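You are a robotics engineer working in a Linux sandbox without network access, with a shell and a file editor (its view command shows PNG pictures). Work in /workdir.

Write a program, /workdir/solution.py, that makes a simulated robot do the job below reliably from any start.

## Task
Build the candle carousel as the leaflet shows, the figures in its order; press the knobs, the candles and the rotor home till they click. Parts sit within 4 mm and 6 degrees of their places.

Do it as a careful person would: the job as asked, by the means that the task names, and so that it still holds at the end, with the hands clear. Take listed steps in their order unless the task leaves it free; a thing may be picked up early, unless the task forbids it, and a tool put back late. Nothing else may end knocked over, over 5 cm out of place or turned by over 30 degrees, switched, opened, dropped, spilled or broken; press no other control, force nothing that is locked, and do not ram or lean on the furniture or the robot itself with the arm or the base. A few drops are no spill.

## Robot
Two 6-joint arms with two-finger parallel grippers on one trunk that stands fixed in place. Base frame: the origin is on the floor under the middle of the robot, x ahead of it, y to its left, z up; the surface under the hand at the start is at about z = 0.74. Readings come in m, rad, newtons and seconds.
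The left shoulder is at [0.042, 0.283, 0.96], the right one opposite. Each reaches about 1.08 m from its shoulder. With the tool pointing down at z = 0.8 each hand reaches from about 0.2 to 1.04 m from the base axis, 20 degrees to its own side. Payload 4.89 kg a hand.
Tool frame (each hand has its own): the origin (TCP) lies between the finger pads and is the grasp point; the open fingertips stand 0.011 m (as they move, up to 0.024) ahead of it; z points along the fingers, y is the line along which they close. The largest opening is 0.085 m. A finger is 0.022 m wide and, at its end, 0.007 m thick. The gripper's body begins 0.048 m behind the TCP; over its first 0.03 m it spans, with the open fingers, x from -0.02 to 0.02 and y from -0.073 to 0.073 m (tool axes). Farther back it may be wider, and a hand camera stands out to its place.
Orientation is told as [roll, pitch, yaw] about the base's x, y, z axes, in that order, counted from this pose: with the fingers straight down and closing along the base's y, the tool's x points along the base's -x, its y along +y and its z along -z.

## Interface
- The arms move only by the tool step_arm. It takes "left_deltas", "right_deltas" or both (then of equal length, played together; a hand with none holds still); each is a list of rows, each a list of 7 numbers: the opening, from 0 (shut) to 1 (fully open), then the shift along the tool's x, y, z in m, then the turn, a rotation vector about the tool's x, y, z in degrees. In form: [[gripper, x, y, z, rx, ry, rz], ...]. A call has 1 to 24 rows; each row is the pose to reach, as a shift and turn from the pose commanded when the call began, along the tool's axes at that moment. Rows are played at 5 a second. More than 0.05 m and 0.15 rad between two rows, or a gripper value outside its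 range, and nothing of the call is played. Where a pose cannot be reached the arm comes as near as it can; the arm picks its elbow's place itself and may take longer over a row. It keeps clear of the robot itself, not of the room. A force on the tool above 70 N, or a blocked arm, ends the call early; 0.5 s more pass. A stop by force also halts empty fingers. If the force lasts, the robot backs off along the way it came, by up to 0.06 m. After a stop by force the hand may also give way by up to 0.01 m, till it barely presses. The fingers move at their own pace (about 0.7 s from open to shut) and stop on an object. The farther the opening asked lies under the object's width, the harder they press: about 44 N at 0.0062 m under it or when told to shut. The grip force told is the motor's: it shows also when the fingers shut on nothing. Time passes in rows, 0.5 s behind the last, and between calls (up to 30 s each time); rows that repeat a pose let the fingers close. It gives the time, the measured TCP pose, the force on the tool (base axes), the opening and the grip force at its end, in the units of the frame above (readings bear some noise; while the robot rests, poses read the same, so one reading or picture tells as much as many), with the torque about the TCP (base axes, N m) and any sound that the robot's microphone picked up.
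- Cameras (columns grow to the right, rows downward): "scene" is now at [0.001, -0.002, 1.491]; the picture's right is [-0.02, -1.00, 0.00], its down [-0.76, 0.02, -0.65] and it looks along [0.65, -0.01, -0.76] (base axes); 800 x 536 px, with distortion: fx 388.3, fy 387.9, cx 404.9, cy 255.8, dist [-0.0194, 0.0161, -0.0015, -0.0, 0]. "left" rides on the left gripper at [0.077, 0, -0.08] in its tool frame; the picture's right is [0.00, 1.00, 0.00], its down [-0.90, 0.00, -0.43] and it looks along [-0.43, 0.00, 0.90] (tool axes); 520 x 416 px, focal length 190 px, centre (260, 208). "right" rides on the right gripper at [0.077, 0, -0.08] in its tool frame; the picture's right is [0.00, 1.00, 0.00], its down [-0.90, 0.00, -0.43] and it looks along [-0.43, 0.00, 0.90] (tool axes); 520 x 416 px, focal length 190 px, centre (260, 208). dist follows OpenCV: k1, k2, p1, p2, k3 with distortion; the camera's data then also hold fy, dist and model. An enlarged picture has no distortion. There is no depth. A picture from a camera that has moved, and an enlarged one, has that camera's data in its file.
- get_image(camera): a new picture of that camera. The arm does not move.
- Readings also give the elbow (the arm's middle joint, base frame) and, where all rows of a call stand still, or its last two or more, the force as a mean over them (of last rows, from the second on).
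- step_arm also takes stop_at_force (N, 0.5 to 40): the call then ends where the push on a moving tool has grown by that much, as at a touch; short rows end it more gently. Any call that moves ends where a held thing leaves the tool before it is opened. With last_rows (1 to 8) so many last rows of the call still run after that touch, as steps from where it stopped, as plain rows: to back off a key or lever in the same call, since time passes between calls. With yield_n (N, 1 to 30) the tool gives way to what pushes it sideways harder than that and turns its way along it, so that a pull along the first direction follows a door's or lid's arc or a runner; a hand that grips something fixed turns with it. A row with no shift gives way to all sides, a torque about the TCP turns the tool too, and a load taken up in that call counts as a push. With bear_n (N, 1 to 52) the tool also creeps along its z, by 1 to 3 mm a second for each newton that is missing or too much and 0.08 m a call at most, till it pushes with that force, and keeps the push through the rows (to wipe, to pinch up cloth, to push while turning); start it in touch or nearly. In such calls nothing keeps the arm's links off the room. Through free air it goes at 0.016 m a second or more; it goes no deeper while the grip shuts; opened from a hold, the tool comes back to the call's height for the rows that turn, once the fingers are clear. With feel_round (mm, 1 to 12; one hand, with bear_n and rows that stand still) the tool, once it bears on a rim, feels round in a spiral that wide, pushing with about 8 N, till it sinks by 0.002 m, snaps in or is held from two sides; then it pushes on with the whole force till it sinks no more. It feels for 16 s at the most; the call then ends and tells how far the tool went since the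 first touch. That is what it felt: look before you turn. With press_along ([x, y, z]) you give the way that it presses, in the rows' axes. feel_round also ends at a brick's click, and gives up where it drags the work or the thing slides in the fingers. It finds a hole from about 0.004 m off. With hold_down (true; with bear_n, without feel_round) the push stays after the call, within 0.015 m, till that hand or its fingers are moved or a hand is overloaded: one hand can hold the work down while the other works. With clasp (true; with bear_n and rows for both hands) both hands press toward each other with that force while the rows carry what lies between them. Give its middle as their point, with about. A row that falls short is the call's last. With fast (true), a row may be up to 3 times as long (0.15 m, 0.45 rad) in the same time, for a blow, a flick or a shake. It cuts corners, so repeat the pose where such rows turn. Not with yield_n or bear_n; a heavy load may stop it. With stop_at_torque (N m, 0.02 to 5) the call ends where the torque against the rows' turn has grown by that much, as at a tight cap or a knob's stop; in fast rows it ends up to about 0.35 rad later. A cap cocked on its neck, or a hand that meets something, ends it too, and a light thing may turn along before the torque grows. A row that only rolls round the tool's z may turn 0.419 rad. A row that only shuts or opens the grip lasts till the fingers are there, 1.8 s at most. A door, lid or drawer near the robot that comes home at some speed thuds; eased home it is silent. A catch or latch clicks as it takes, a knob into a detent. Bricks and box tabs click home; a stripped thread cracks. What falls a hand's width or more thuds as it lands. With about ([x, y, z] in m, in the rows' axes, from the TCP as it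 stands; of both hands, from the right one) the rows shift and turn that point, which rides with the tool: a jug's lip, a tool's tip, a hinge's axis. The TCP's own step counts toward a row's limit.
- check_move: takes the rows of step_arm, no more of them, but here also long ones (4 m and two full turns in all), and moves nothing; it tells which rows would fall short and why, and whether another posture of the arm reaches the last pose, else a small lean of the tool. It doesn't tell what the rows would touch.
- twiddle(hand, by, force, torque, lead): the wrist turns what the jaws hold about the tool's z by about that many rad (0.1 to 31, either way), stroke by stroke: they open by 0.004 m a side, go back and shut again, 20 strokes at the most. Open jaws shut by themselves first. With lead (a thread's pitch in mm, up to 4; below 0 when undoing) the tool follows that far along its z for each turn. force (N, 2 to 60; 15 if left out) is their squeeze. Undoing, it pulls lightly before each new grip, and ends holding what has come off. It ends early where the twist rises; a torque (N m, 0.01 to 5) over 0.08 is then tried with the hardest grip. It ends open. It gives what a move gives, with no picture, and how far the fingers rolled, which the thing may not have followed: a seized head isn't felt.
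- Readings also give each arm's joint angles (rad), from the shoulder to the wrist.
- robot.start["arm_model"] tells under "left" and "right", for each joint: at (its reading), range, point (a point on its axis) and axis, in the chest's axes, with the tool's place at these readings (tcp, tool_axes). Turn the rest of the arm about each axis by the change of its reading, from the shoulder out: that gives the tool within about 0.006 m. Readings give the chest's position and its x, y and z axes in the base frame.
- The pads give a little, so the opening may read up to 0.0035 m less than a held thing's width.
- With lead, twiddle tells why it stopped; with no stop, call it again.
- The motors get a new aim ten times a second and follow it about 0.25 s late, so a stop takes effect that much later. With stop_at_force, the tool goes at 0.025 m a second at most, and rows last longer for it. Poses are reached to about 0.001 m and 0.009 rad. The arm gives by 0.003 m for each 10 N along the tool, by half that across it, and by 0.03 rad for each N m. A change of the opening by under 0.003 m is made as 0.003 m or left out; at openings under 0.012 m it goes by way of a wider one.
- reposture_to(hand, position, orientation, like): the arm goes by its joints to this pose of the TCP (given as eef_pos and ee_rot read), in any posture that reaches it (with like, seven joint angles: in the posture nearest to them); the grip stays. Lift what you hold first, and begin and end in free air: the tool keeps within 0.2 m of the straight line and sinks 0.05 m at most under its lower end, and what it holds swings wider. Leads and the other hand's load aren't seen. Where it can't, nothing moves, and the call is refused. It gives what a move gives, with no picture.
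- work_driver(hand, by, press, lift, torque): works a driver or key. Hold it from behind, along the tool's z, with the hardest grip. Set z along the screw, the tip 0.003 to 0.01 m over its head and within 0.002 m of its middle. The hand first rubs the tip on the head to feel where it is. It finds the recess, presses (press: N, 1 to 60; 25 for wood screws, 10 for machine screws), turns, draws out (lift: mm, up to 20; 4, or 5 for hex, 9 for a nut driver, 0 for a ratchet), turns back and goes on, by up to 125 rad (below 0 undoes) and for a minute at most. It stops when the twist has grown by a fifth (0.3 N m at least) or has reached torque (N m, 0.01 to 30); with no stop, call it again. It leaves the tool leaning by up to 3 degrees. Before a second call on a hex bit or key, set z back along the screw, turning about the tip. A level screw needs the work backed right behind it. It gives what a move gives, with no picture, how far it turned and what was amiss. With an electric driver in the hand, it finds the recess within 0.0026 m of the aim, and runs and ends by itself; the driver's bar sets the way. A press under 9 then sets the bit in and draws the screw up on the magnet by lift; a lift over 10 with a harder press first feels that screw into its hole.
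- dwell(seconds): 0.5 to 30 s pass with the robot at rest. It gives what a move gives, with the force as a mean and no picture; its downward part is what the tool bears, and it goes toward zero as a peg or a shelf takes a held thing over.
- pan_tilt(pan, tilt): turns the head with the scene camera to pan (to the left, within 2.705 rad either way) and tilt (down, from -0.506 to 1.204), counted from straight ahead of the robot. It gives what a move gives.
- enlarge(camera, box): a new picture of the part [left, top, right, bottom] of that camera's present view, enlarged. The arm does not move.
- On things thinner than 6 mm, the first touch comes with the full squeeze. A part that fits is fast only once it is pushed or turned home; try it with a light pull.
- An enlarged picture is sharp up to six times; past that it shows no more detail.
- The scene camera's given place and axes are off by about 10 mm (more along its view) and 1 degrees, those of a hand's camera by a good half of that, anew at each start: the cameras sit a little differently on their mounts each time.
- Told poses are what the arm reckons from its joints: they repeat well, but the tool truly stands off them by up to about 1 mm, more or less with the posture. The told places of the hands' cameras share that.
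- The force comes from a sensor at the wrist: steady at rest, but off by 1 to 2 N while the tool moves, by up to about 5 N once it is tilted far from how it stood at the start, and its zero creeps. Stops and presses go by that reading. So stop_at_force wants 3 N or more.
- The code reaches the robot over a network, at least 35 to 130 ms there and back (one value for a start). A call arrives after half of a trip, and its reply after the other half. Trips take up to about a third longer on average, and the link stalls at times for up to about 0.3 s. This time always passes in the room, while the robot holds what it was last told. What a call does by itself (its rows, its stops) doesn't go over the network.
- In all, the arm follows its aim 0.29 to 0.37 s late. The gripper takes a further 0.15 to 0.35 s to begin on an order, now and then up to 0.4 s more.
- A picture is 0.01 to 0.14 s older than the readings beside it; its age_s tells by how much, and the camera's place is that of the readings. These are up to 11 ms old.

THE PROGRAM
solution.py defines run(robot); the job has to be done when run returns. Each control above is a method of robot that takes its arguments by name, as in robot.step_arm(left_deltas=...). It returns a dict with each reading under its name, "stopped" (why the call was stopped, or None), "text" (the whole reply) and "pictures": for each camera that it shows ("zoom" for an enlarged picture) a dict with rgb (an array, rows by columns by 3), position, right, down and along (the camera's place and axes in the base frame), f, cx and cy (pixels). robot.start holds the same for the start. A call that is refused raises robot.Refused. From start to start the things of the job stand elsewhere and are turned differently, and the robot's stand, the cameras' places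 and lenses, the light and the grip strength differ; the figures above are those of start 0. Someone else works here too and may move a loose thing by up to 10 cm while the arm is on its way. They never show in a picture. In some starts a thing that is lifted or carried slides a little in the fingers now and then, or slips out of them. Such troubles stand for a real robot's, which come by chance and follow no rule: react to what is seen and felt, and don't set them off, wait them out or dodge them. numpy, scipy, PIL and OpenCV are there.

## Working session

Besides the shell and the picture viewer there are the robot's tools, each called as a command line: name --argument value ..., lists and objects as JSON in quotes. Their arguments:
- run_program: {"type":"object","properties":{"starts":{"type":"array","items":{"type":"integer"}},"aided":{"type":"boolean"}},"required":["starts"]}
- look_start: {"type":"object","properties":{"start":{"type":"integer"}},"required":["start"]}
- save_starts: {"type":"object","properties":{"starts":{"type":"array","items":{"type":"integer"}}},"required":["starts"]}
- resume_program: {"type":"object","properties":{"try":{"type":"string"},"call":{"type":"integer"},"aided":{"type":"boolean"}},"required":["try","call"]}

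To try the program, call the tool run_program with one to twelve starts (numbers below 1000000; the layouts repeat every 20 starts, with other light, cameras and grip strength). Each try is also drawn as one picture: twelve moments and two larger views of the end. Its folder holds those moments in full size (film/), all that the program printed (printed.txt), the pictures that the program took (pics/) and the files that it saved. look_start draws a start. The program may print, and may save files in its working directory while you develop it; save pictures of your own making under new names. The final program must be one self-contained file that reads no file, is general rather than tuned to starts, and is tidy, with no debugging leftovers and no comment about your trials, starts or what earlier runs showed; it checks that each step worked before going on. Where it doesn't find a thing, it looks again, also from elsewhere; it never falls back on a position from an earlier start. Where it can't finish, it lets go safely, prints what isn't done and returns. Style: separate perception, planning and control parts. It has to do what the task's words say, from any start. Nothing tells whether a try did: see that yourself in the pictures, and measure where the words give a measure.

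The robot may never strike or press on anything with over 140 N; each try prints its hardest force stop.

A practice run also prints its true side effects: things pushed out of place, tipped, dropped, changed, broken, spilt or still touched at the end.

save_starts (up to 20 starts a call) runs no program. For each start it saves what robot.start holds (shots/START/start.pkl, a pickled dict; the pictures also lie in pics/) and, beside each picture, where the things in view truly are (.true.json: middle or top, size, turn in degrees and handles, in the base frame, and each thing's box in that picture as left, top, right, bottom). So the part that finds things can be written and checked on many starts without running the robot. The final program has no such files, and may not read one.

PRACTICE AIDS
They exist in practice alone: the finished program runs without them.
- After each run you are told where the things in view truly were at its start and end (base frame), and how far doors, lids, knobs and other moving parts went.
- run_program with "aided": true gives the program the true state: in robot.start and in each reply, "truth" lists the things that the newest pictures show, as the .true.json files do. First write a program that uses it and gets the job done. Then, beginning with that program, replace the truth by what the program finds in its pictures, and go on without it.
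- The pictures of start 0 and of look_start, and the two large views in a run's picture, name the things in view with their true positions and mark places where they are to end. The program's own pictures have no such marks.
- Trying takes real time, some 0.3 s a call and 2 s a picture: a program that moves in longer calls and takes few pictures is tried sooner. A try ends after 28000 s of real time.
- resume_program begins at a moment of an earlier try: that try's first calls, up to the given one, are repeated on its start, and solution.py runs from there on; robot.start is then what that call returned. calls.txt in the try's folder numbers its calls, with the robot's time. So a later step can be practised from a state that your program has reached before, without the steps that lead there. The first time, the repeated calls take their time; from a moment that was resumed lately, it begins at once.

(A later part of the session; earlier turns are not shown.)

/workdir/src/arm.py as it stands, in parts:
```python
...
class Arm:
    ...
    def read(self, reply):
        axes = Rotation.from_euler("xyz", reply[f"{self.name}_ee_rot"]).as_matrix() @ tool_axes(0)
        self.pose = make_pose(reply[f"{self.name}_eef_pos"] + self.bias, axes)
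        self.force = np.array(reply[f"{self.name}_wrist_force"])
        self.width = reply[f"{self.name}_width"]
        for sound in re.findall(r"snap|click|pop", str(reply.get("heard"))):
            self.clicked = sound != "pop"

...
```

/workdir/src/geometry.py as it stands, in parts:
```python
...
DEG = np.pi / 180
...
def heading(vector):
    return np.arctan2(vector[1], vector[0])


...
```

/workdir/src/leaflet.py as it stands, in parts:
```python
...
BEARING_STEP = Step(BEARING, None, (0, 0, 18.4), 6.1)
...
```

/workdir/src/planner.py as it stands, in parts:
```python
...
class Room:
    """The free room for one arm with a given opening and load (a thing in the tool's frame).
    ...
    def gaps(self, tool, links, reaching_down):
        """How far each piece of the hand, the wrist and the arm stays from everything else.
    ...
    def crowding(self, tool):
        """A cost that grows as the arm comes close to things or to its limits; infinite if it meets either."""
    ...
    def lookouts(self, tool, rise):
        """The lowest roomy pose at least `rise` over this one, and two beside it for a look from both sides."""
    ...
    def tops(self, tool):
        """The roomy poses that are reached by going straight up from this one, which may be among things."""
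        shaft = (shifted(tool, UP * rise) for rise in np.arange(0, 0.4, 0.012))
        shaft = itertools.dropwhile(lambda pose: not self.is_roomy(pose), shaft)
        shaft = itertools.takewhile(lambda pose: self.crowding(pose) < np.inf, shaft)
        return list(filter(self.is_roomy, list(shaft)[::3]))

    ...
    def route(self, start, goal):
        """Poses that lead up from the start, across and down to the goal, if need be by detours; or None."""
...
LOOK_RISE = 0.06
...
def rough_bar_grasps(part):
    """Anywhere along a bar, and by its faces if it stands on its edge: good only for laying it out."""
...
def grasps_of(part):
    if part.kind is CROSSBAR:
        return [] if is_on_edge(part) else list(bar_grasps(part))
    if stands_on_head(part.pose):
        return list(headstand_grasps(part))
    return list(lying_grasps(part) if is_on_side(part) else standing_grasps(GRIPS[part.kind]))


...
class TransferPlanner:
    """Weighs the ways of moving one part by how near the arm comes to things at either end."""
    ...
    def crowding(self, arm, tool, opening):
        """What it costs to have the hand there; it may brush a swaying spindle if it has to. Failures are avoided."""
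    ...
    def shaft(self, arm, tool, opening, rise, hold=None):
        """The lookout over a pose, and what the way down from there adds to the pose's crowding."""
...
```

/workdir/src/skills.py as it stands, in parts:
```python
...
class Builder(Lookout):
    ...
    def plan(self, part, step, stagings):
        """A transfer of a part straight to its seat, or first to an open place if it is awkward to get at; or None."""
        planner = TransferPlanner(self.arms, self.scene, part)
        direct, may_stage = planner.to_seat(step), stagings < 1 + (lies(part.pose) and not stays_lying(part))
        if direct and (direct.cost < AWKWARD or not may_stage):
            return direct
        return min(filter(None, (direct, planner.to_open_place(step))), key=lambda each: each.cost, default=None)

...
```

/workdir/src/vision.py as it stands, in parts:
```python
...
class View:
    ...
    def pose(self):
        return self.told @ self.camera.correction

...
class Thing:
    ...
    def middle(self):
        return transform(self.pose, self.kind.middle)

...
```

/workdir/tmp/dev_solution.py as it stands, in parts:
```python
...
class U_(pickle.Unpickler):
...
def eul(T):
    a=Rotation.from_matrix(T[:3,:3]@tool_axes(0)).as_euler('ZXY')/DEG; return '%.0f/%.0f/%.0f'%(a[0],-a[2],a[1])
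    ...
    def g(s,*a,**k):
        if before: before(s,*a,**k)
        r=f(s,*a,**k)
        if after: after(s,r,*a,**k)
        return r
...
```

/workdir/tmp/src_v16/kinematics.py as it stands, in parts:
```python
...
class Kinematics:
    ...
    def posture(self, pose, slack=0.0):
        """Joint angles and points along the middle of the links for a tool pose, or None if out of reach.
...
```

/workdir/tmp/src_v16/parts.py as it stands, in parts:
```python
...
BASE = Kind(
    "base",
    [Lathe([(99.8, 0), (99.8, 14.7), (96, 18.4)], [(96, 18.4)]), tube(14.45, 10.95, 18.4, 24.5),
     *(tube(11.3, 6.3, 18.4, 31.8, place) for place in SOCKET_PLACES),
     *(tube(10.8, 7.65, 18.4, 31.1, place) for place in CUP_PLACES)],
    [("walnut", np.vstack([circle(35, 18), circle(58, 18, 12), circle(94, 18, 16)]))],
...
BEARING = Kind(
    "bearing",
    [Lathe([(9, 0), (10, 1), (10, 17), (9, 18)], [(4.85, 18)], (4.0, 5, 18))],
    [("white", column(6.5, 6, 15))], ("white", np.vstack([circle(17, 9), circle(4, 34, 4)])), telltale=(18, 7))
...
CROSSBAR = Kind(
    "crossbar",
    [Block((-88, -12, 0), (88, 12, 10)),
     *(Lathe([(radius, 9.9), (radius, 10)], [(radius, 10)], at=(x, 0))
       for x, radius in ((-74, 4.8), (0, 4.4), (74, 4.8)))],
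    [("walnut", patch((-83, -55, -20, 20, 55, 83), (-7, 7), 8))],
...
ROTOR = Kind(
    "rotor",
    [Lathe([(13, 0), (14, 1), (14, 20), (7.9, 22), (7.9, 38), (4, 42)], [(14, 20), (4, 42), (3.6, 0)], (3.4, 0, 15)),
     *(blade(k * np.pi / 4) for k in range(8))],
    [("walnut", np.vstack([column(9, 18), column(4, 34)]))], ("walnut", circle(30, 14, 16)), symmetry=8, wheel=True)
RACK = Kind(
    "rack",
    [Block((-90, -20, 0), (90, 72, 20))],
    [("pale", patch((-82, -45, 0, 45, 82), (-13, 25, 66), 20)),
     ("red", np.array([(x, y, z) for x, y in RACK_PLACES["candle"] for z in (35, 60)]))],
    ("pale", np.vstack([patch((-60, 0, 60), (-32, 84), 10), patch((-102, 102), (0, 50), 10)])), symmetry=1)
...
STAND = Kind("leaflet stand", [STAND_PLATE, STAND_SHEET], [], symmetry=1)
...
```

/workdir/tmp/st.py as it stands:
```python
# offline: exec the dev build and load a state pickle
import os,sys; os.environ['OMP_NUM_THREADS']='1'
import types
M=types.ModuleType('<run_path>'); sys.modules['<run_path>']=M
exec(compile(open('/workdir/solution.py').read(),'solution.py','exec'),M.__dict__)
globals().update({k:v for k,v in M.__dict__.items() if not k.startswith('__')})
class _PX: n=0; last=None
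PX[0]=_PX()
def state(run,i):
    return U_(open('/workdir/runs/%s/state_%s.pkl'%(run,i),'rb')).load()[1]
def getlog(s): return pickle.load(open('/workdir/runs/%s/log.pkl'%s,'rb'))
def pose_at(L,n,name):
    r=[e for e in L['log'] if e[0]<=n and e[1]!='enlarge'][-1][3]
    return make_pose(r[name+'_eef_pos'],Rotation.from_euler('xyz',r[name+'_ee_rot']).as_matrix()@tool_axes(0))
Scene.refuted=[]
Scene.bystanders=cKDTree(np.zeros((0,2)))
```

```bash
cd /workdir; cut -c1-190 runs/050_start121/full.txt | head -60; echo ......; grep -n "CONFIRM\|FORCED\|Trouble\| plan \|built \|UNDO\|NOT HOME\| ! \|OFF AXIS" runs/050_start114/full.txt | cut -c1-200 | head -50
```

```text
[43]   cal 4 q0.93 [ 1.5  1.7  0.3 -0.  -0.  -0. ] [ 5.4  1.  -1.7 -0.1 -0.3 -0. ]
[57]   cal 5 q0.95 [-2.2 -1.7 -1.5 -0.   0.  -0. ] [-2.  -4.6 -6.4  0.1 -0.2 -0.3]
[57] STEP 0 bearing 
[57]  plan bearing left pick 105/-15/0 place 108/-15/0 cost 3.1 
[62]   fit#2 sharpen bearing q0.90 [-0.9 -0.1 -1.8  0.   0.   0. ]
[62]   fit#3 measure_resting bearing q0.91 [-0.   0.  -0.1 -0.   0.   0. ]
[62]  plan bearing left pick 105/-15/0 place 108/-15/0 cost 4.4 
[66]   fit#4 sharpen bearing q0.89 [ 0.1 -0.2  0.7  0.   0.   0. ]
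[66]   fit#5 measure_resting bearing q0.88 [ 0. -0. -0. -0.  0.  0.]
[69]   fit#6 take bearing q0.00 [0. 0. 0. 0. 0. 0.]
Trouble: the bearing has been moved.
[83]   fit#7 sharpen base q0.90 [-0.  -0.1  0.3 -0.   0.  -0. ]
[118]   fit#8 measure_freely snowman q0.61 [-0.9 -0.4 -0.1 -1.3  1.9  0.2]
[118]   fit#9 measure_freely snowman q0.63 [-1.1 -1.  -1.3 -0.4  1.4  0.5]
[118]   fit#10 measure_freely snowman q0.64 [-0.5 -0.1 -2.4  1.4  0.3  0.5]
[118]   fit#11 measure_freely snowman q0.61 [ 0.7 -0.  -1.8  0.   0.   0. ]
[118]   fit#12 measure_freely snowman q0.63 [-0.2 -0.  -1.6  0.6  0.2  0. ]
[118]   fit#13 measure_freely snowman q0.48 [-1.1 -0.7 -0.9  3.9 -3.7  2.5]
[118]   fit#14 measure_freely snowman q0.49 [-0.7 -0.4  0.5  1.1 -0.9  1.1]
[118]   fit#15 measure_freely snowman q0.42 [-2.1  3.9  2.1 -6.2 -3.6  0.5]
[118]   fit#16 measure_freely snowman q0.42 [-0.2  0.1  0.4  0.6 -0.8  0.6]
[118]   fit#17 measure_freely snowman q0.40 [ 0.6 -1.2 -3.5  4.3 -3.5  0.4]
[118]   fit#18 measure_freely snowman q0.29 [-0.7  1.6  0.1 -3.  -1.8  4.4]
[118]   fit#19 measure_freely snowman q0.62 [-0.1 -1.  -1.2 -0.9  0.3  0.2]
[118]   fit#20 measure_freely snowman q0.53 [-1.2 -0.4 -1.3  1.2 -1.2  1.9]
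[129]   fit#21 measure_freely snowman q0.81 [-1.4 -0.3 -0.8 -0.5  1.9  0. ]
[129]   fit#22 measure_freely snowman q0.80 [-0. -0.  0.  0.  0.  0.]
[129]   fit#23 measure_freely snowman q0.19 [-0.9  0.2 -0.2 -0.2 -2.1 -3.4]
[129]   CONFIRM snowman 4 [ 551. -280.  766.] lean 7 q0.62 -> [([551.0, -278.0, 765.0], 0, 0.8)]
[129]  recovered; loose:  []
[129] STEP 0 bearing 
[129]  plan bearing left pick 105/-15/0 place 107/-15/0 cost 6.3 
Trouble: there is no clear route.
[139]   fit#24 sharpen base q0.91 [-0.3 -1.   1.4 -0.  -0.   0. ]
[139]  recovered; loose:  []
[139] STEP 0 bearing 
[139]  plan bearing left pick 105/-15/0 place 108/-15/0 cost 6.3 
Trouble: there is no clear route.
[149]   fit#25 sharpen base q0.90 [-0.1  0.1 -0.1  0.   0.  -0. ]
[149]  recovered; loose:  []
[149] STEP 0 bearing 
[149]  plan bearing left pick 105/-15/0 place 107/-15/0 cost 6.3 
Trouble: there is no clear route.
[159]   fit#26 sharpen base q0.90 [ 0.  -0.1  0.1 -0.   0.   0. ]
[159]  recovered; loose:  []
[159] STEP 0 bearing 
[159]  plan bearing left pick 105/-15/0 place 107/-15/0 cost 6.3 
Trouble: there is no clear route.
[169]   fit#27 sharpen base q0.90 [ 0.1 -0.1  0.1 -0.   0.  -0. ]
[169]  recovered; loose:  []
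[169] STEP 0 bearing 
[169]  plan bearing left pick 105/-15/0 place 107/-15/0 cost 6.3 
Trouble: there is no clear route.
[179]   fit#28 sharpen base q0.90 [-0.2  0.1 -0.1  0.  -0.   0. ]
[179]  recovered; loose:  []
[179] STEP 0 bearing 
[179]  plan bearing left pick 105/-15/0 place 107/-15/0 cost 6.3 
Trouble: there is no clear route.
[189]   fit#29 sharpen base q0.89 [ 0.2 -0.   0.1 -0.   0.  -0. ]
[189]  recovered; loose:  []
......
4:[59]  plan bearing right pick -135/15/0 place -125/15/0 cost 0.7 
11:[79]   ! stopped in row 5 (right hand): the held thing left the tool; the commanded pose is now the measured one
12:Trouble: the bearing slipped out of the fingers.
51:[147]   CONFIRM bearing 4 [ 527. -121.  769.] lean 90 q0.96 -> [([527.0, -121.0, 769.0], 90, 0.95)]
54:[147]  plan bearing right pick -46/20/-15 place 88/-70/-0 cost 4.4 
59:Trouble: the fingers missed the bearing.
93:[223]   CONFIRM bearing 4 [ 533. -118.  769.] lean 89 q0.97 -> [([533.0, -118.0, 769.0], 90, 0.88)]
96:[223]  plan bearing left pick -38/30/-8 place 42/-60/0 cost 4.1 
109:Trouble: the bearing is not home.
115:[271]  plan spindle left pick -62/30/0 place -65/30/0 cost 0.8 
131:[308]  built spindle [0.2 0.2 0. ] lean 4.3
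133:[308]  plan turntable left pick -17/35/0 place -39/39/0 cost 0.9 
151:[352]  built turntable [ 0.5 -0.2  0. ] lean 0.2
153:[352]  plan gnome right pick -75/35/0 place -5/35/0 cost 1.3 
224:[410]  built gnome [ 0.1 -0.1  0. ] lean 4.5
226:[410]  plan snowman right pick -135/35/0 place -125/33/5 cost 1.0 
297:[466]  built snowman [-0.4  0.2 -0. ] lean 5.0
299:[466]  plan fir right pick 120/35/0 place 115/30/0 cost 1.0 
370:[522]  built fir [-0.7 -0.5 -0. ] lean 4.5
372:[522]  plan post right pick 28/-0/0 place 25/0/0 cost 0.3 
387:[558]  built post [-0.1 -0.3  0. ] lean 0.2
389:[558]  plan post right pick 118/-0/0 place 115/0/-0 cost 0.3 
404:[593]  built post [-0.4 -0.2  0. ] lean 0.6
406:[593]  plan crossbar right pick -91/-0/0 place -20/0/0 cost 0.5 
412:[605]   ! stopped in row 1 (right hand): the held thing left the tool; the commanded pose is now the measured one
413:Trouble: the crossbar slipped out of the fingers.
443:[666]   CONFIRM crossbar 3 [795. -66. 746.] lean 0 q0.93 -> [([795.0, -66.0, 746.0], 0, 0.91)]
446:Trouble: there is no way to get at the crossbar.
454:Trouble: there is no way to get at the crossbar.
462:Trouble: there is no way to get at the crossbar.
470:Trouble: there is no way to get at the crossbar.
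478:Trouble: there is no way to get at the crossbar.
486:Trouble: there is no way to get at the crossbar.
494:Trouble: there is no way to get at the crossbar.
502:Trouble: there is no way to get at the crossbar.
510:Trouble: there is no way to get at the crossbar.
```

```bash
cd /workdir && grep -m3 " plan " runs/048_start101/full.txt; cat tmp/pp.py; python tmp/pp.py 050_start121 62 69 1 3; cat > tmp/h4.py <<'EOF'
exec(open('/workdir/tmp/st.py').read())
w=state('050_start121','r3'); sc=w.scene
part=[p for p in sc.loose if p.kind is BEARING][0]
print(part.middle*1000, [ (a.name,a.parked,a.target is not None,len(a.failed_at),eul(a.aim),a.aim[:3,3]*1000) for a in w.arms])
for t in sc.things: print(t.kind.name,t.middle*1000, round(heading(t.pose[:3,0])/DEG))
print('clutter near',(np.linalg.norm(sc.clutter[:,:2]-part.middle[:2],axis=1)<.15).sum())
pl=TransferPlanner(w.arms,sc,part)
for arm in w.arms:
    gs=grasps_of(part)
    ok=[g for g in gs if pl.crowding(arm,part.pose@g.pick,g.opening)<np.inf]
    print(arm.name,len(gs),len(ok),[(eul(part.pose@g.pick),round(float(pl.crowding(arm,part.pose@g.pick,g.opening)),1),round(float(pl.shaft(arm,part.pose@g.pick,g.opening,LOOK_RISE)[1]),1)) for g in ok[:20]])
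t=w.plan(part,BEARING_STEP,0); arm=t.arm; arm.opening=t.grasp.opening
room=w.room(arm); top,(a,b)=room.lookouts(part.pose@t.grasp.pick,LOOK_RISE)
print(top[:3,3]*1000,[bool(room.route(arm.aim,x)) for x in (top,a,b)],[len(room.tops(x)) for x in (top,a,b)])
EOF
python tmp/h4.py
```

```text
[57]  plan bearing left pick 105/-15/0 place 107/-15/0 cost 3.4 
[92]  plan spindle left pick 92/-0/0 place 92/-0/0 cost 0.2 
[127]  plan turntable left pick -97/35/0 place -23/40/1 cost 1.1 
exec(open('/workdir/tmp/lg.py').read().split("if __name__")[0])
L=getlog(sys.argv[1]); lo,hi=int(sys.argv[2]),int(sys.argv[3]); sc=float(sys.argv[4]) if len(sys.argv)>4 else .75
ims=[]
for n in sorted(L['pics']):
    if lo<=n<=hi:
        im=cv2.resize(picture(L,n),None,fx=sc,fy=sc,interpolation=cv2.INTER_AREA); e=[x for x in L['log'] if x[0]==n][0]
        cv2.putText(im,'n%d %s'%(n,e[2].get('camera')),(4,16),0,.5,(255,255,0),2); ims.append(im)
sheet(ims,int(sys.argv[5]) if len(sys.argv)>5 else 4)
[ 650.6 -298.1  748.9] [('right', True, False, 0, '0/-0/0', array([ 380.3, -620. , 1200. ])), ('left', True, True, 1, '-0/0/0', array([ 380. ,  620. , 1199.9]))]
base [424.6  51.5 756.4] 123
snowman [ 550.9 -277.6  764.7] 144
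spindle [ 672.8 -148.5  833.5] 93
post [ 675.8 -217.5  820. ] 93
post [669.7 -79.6 820. ] 93
candle [ 624.3 -219.7  779. ] 93
candle [ 622.3 -173.8  779. ] 93
candle [ 620.3 -127.8  779. ] 93
candle [618.3 -81.8 779. ] 93
crossbar [683.5 105.6 746.2] 71
rotor [671.1 304.5 760. ] 11
turntable [488.2 286.8 752.8] 82
gnome [ 546.6 -178.2  764.4] 0
fir [ 410.  -140.4  764.1] 0
knob [ 776.8 -166.7  749.2] 7
knob [ 867.5 -205.   749.1] 86
bearing [ 650.6 -298.1  748.9] 0
leaflet stand [913.6  69.4 873.5] 0
leaflet stand [ 617.2 -539.7  873.2] -180
rack [ 672.8 -148.5  751. ] 93
clutter near 0
right 96 4 [('-30/15/-0', 3.5, inf), ('0/30/-0', 12.0, inf), ('-30/30/-0', 0.7, inf), ('150/-15/0', 3.4, inf)]
left 96 9 [('-90/15/-0', 6.3, 0.2), ('-75/15/-0', 4.4, inf), ('-60/15/-0', 1.6, inf), ('-30/15/-0', 3.8, inf), ('0/30/-0', 13.7, inf), ('-30/30/-0', 1.1, inf), ('105/-15/0', 5.3, 0.2), ('120/-15/0', 4.1, inf), ('150/-15/0', 5.7, inf)]
[0]  plan bearing left pick 105/-15/0 place 108/-15/0 cost 6.3 
[ 650.1 -296.6  848.9] [True, False, True] [3, 2, 3]
```

View /workdir/tmp/a.png

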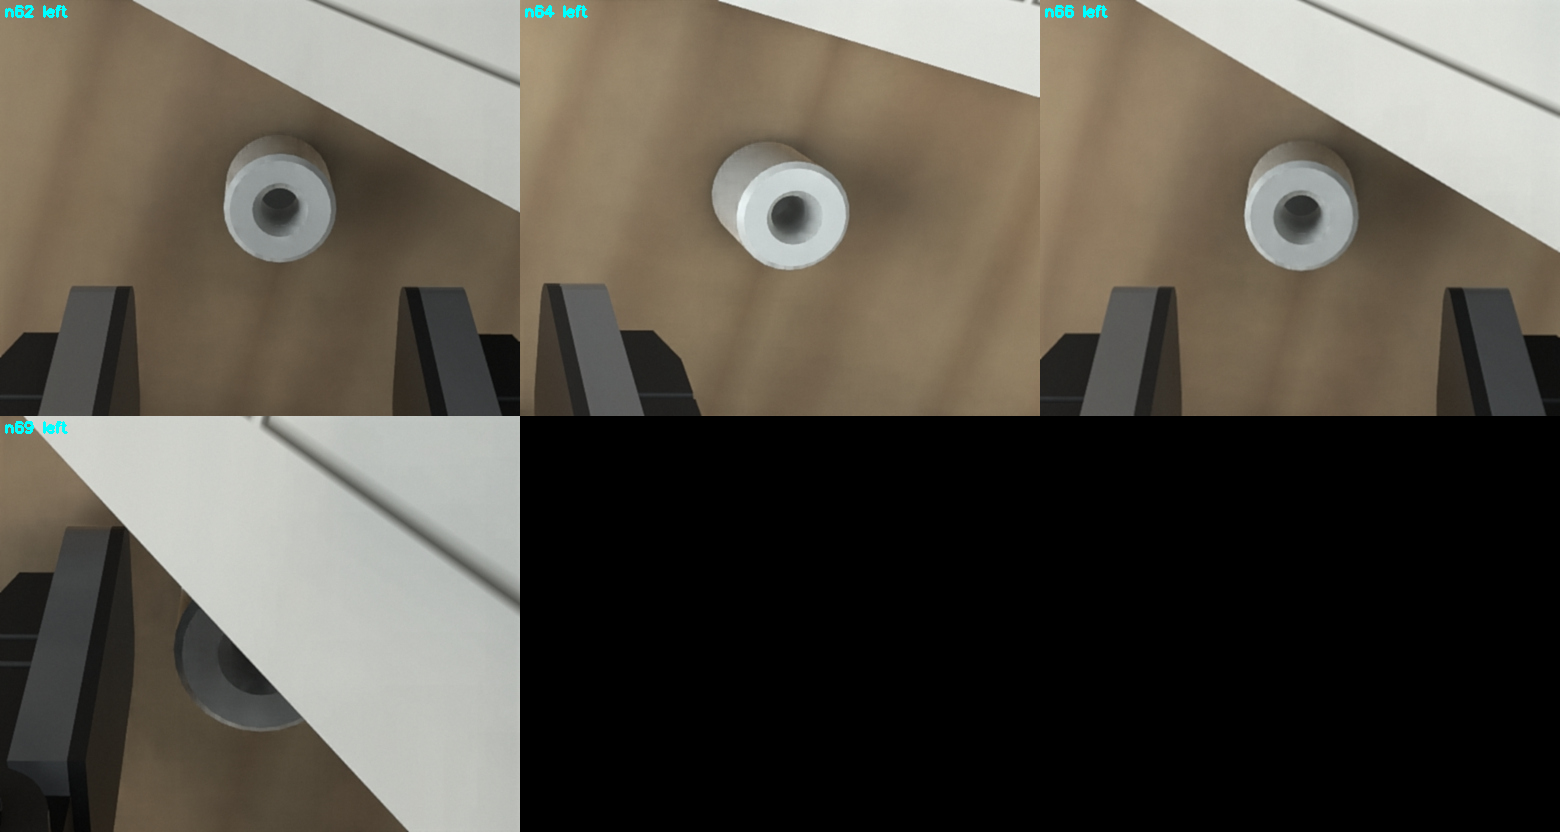

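```bash
cd /workdir && cat > tmp/h5.py <<'EOF'
exec(open('/workdir/tmp/st.py').read())
w=state('050_start114','r6'); sc=w.scene
part=[p for p in sc.loose if p.kind is CROSSBAR][0]
print(part.middle*1000, heading(part.pose[:3,0])/DEG, part.pose[2,:3]*100)
for t in sc.things: 
    if t.kind in (STAND,RACK,BASE,ROTOR): print(t.kind.name,t.pose[:3,3]*1000, round(heading(t.pose[:3,0])/DEG))
print('clutter near',(np.linalg.norm(sc.clutter[:,:2]-part.middle[:2],axis=1)<.15).sum())
pl=TransferPlanner(w.arms,sc,part)
for gs in (grasps_of(part),list(rough_bar_grasps(part))):
  for arm in w.arms:
    ok=[g for g in gs if pl.crowding(arm,part.pose@g.pick,g.opening)<np.inf]
    print(arm.name,len(gs),len(ok),[(eul(part.pose@g.pick),round(float(pl.crowding(arm,part.pose@g.pick,g.opening)),1),round(float(pl.shaft(arm,part.pose@g.pick,g.opening,LOOK_RISE)[1]),1)) for g in ok[:20]])
    g=gs[0]; tool=part.pose@g.pick; p=arm.kinematics.posture(tool); print(p and Room(pl.firm,sc.floor,arm.kinematics,g.opening).gaps(tool,p[1],True)*1000)
EOF
python tmp/h5.py; python tmp/pp.py 050_start114 655 666 1 3
```

```text
[795.3 -66.1 746. ] 90.74372089181006 [  0.   0. 100.]
base [565.9 -90.2 740.3] -20
rotor [729.5 135.6 742.2] 0
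leaflet stand [913.4 680.  742.7] 0
leaflet stand [913.8 -78.9 741.7] 0
leaflet stand [ 615.5 -688.9  741.4] 180
rack [ 726.3 -340.   740.4] 88
clutter near 0
right 30 0 []
[ 17.3  54.1  53.2  72.3   0.    0.    0.    0.   38.7  49.8  45.1  70.1  43.4 160.3]
left 30 0 []
[ 17.3  54.1  53.2  72.3   0.    0.    0.    0.   38.7  49.8  45.1  70.1  43.4 160.3]
right 98 0 []
[ 4.8 24.  64.9 69.3  0.5  0.   0.   0.  38.1 49.2 27.9 47.7 27.2 49.7]
left 98 0 []
[ 4.8 24.  64.9 69.3  0.5  0.   0.   0.  38.1 49.2 27.9 47.7 27.2 49.7]
```

View /workdir/tmp/a.png

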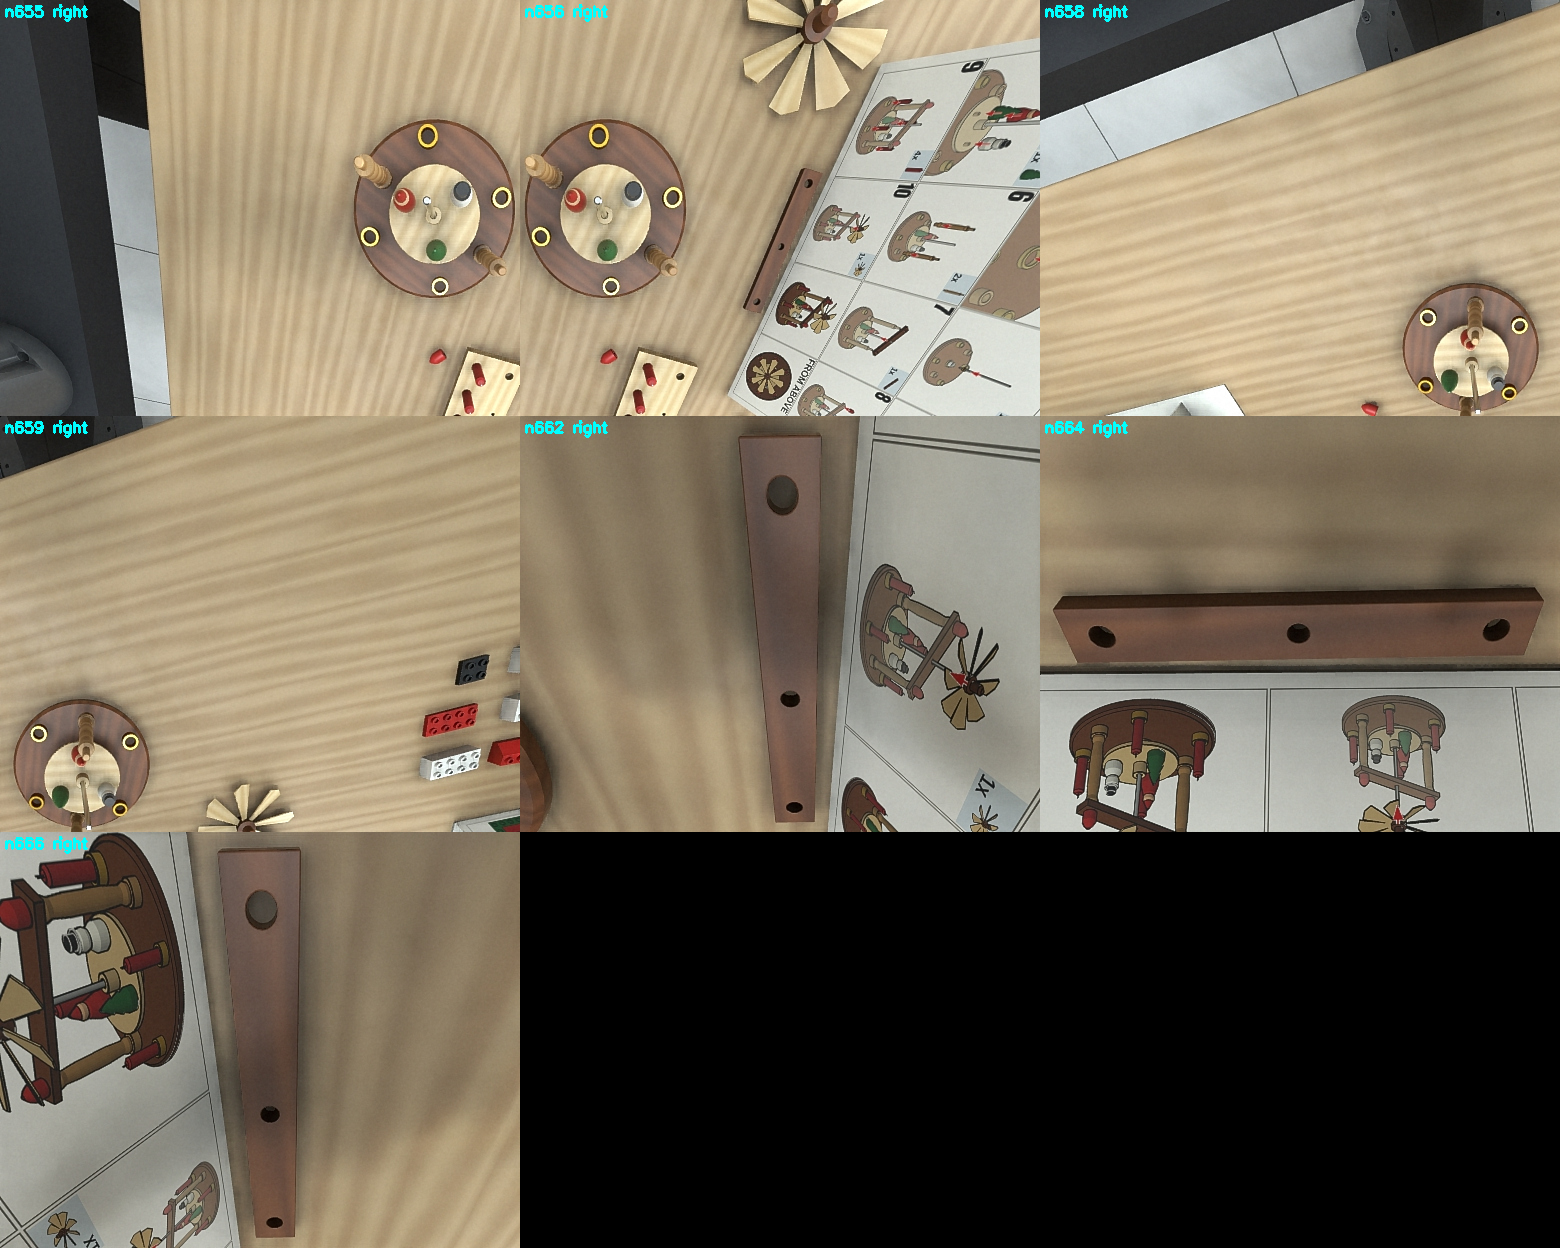

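```bash
cd /workdir && wc -l src/*.py && cat mk && cat build.py && ls runs | tail -5
```

```text
   155 src/arm.py
   128 src/fallen.py
   105 src/geometry.py
   105 src/job.py
    66 src/kinematics.py
    32 src/leaflet.py
   169 src/parts.py
   619 src/planner.py
   477 src/scene.py
   274 src/search.py
   174 src/shapes.py
   494 src/skills.py
   312 src/vision.py
  3110 total
#!/bin/bash
# ./mk [python overrides]: dev build
cd /workdir; echo "$1" > tmp/over.py; python build.py tmp/dev.py tmp/over.py && python -c "import ast;ast.parse(open('solution.py').read())"
"""python build.py [extra files...]: joins src/*.py (and dev files) into solution.py"""
import sys,re,os
ORDER=['geometry','shapes','parts','leaflet','vision','search','fallen','scene','kinematics','planner','arm','skills','job']
out=[]
for f in [f'src/{m}.py' for m in ORDER]+sys.argv[1:]:
    if not os.path.exists(f): continue
    t=open(f).read()
    t=re.sub(r'^from (%s) import \*\n'%'|'.join(ORDER),'',t,flags=re.M)
    out.append(t.strip('\n')+'\n')
open('solution.py','w').write('\n\n'.join(out))
print(sum(o.count('\n') for o in out),'lines')
050_start117
050_start118
050_start119
050_start120
050_start121
```

```bash
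cd /workdir && cat src/job.py
```

```text
from skills import *
# ======================================================================================
# The job: the leaflet step by step, with a fresh look at everything whenever a step fails.
# ======================================================================================

TRIES_PER_STEP, TOLERANCE = 10, 4 * MM

# How far off the base's axis the rotor may stand without being set right, try by try.
ROTOR_PLAYS = np.array([3, 3, 3.4, 3.4, 3.7, 3.7]) * MM


class Job(Builder):
    @property
    def working_arm(self):
        return max(self.arms, key=lambda arm: (bool(arm.load), not arm.parked))

    @property
    def open_steps(self):
        return self.scene.open_steps if self.ready else LEAFLET

    def inspect(self, arm):
        """Looks at the build from all round and strikes the steps whose parts are not home; gives the views."""
        scene = self.scene
        for _ in range(2):
            views = self.look_around(arm, scene.build_cloud, INSPECTION_LOOKS)
            if scene.measure_base(views):
                scene.review_build(views)
                self.just_inspected = True
                return views
            scene.find_base(self.look_about(arm, scene.base.middle, 0.22))
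        raise Trouble("the base was not found")

    def recover(self, trouble):
        """Takes a fresh look at the build and, unless a part is in hand, at the table."""
        arm, scene = self.working_arm, self.scene
        if isinstance(trouble, Slip):
            scene.lose(trouble.part)
            scene.lose(Thing(trouble.part.kind, arm.taken_from))
            arm.set_fingers(arm.load_width + RELEASE_PLAY)
        elif arm.target is not None:
            arm.failed_at.append(arm.target)
        arm.target, arm.misses = None, arm.misses + 1
        self.draw_back(arm)
        views = self.look_about(arm, trouble.part.middle, 0.15) if trouble.part else []
        views += self.inspect(arm)
        if scene.is_keeled_over:
            if arm.load:
                self.put_away(arm)
            views = self.inspect(self.right_spindle())
            if scene.is_keeled_over:
                raise Trouble("the spindle has keeled over")
        if not arm.load and (scene.wanted or trouble.part):
            for part in scene.take_stock(views + self.survey()):
                scene.confirm(part, self.look_closely(part))
            scene.close_search()

    def look_closely(self, part):
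        """Views of a part from all round, by the arm on its side."""
        arm = max(self.arms, key=lambda arm: arm.kinematics.side * part.middle[1])
        return self.look_around(arm, part.cloud, CLOSE_LOOKS)

    def work(self):
        """Builds till an inspection finds all parts home, or till a step has failed too often."""
        failures, trouble = Counter(), None
        while max(failures.values(), default=0) < TRIES_PER_STEP:
            try:
                if not self.ready:
                    self.get_ready()
                elif trouble:
                    self.recover(trouble)
                while self.open_steps:
                    self.build(self.open_steps[0])
                self.inspect(self.working_arm)
                for play in ROTOR_PLAYS:
                    if not self.open_steps and self.scene.off_axis(ROTOR_STEP) > play:
                        self.inspect(self.right_rotor())
                if not self.open_steps:
                    return
                raise Trouble("not all parts are home")
            except Trouble as newest:
                print(f"Trouble: {newest}.")
                failures[next(iter(self.open_steps), None)] += 1
                trouble = newest

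    def finish(self):
        """Sets down what is still in hand, takes both hands clear, and tells what is left to do."""
        for arm in self.arms * 3:
            try:
                if arm.load:
                    self.put_away(arm)
                self.park(arm)
            except Trouble as trouble:
                print(f"Trouble: {trouble}.")
        if self.open_steps:
            print(f"Not done: {', '.join(step.kind.name for step in self.open_steps)}.")
        elif self.scene.off_axis(ROTOR_STEP) > TOLERANCE:
            print("Not done: centring the rotor.")
        else:
            print("The carousel is built.")


def run(robot):
    job = Job(robot)
    job.work()
    job.finish()
```

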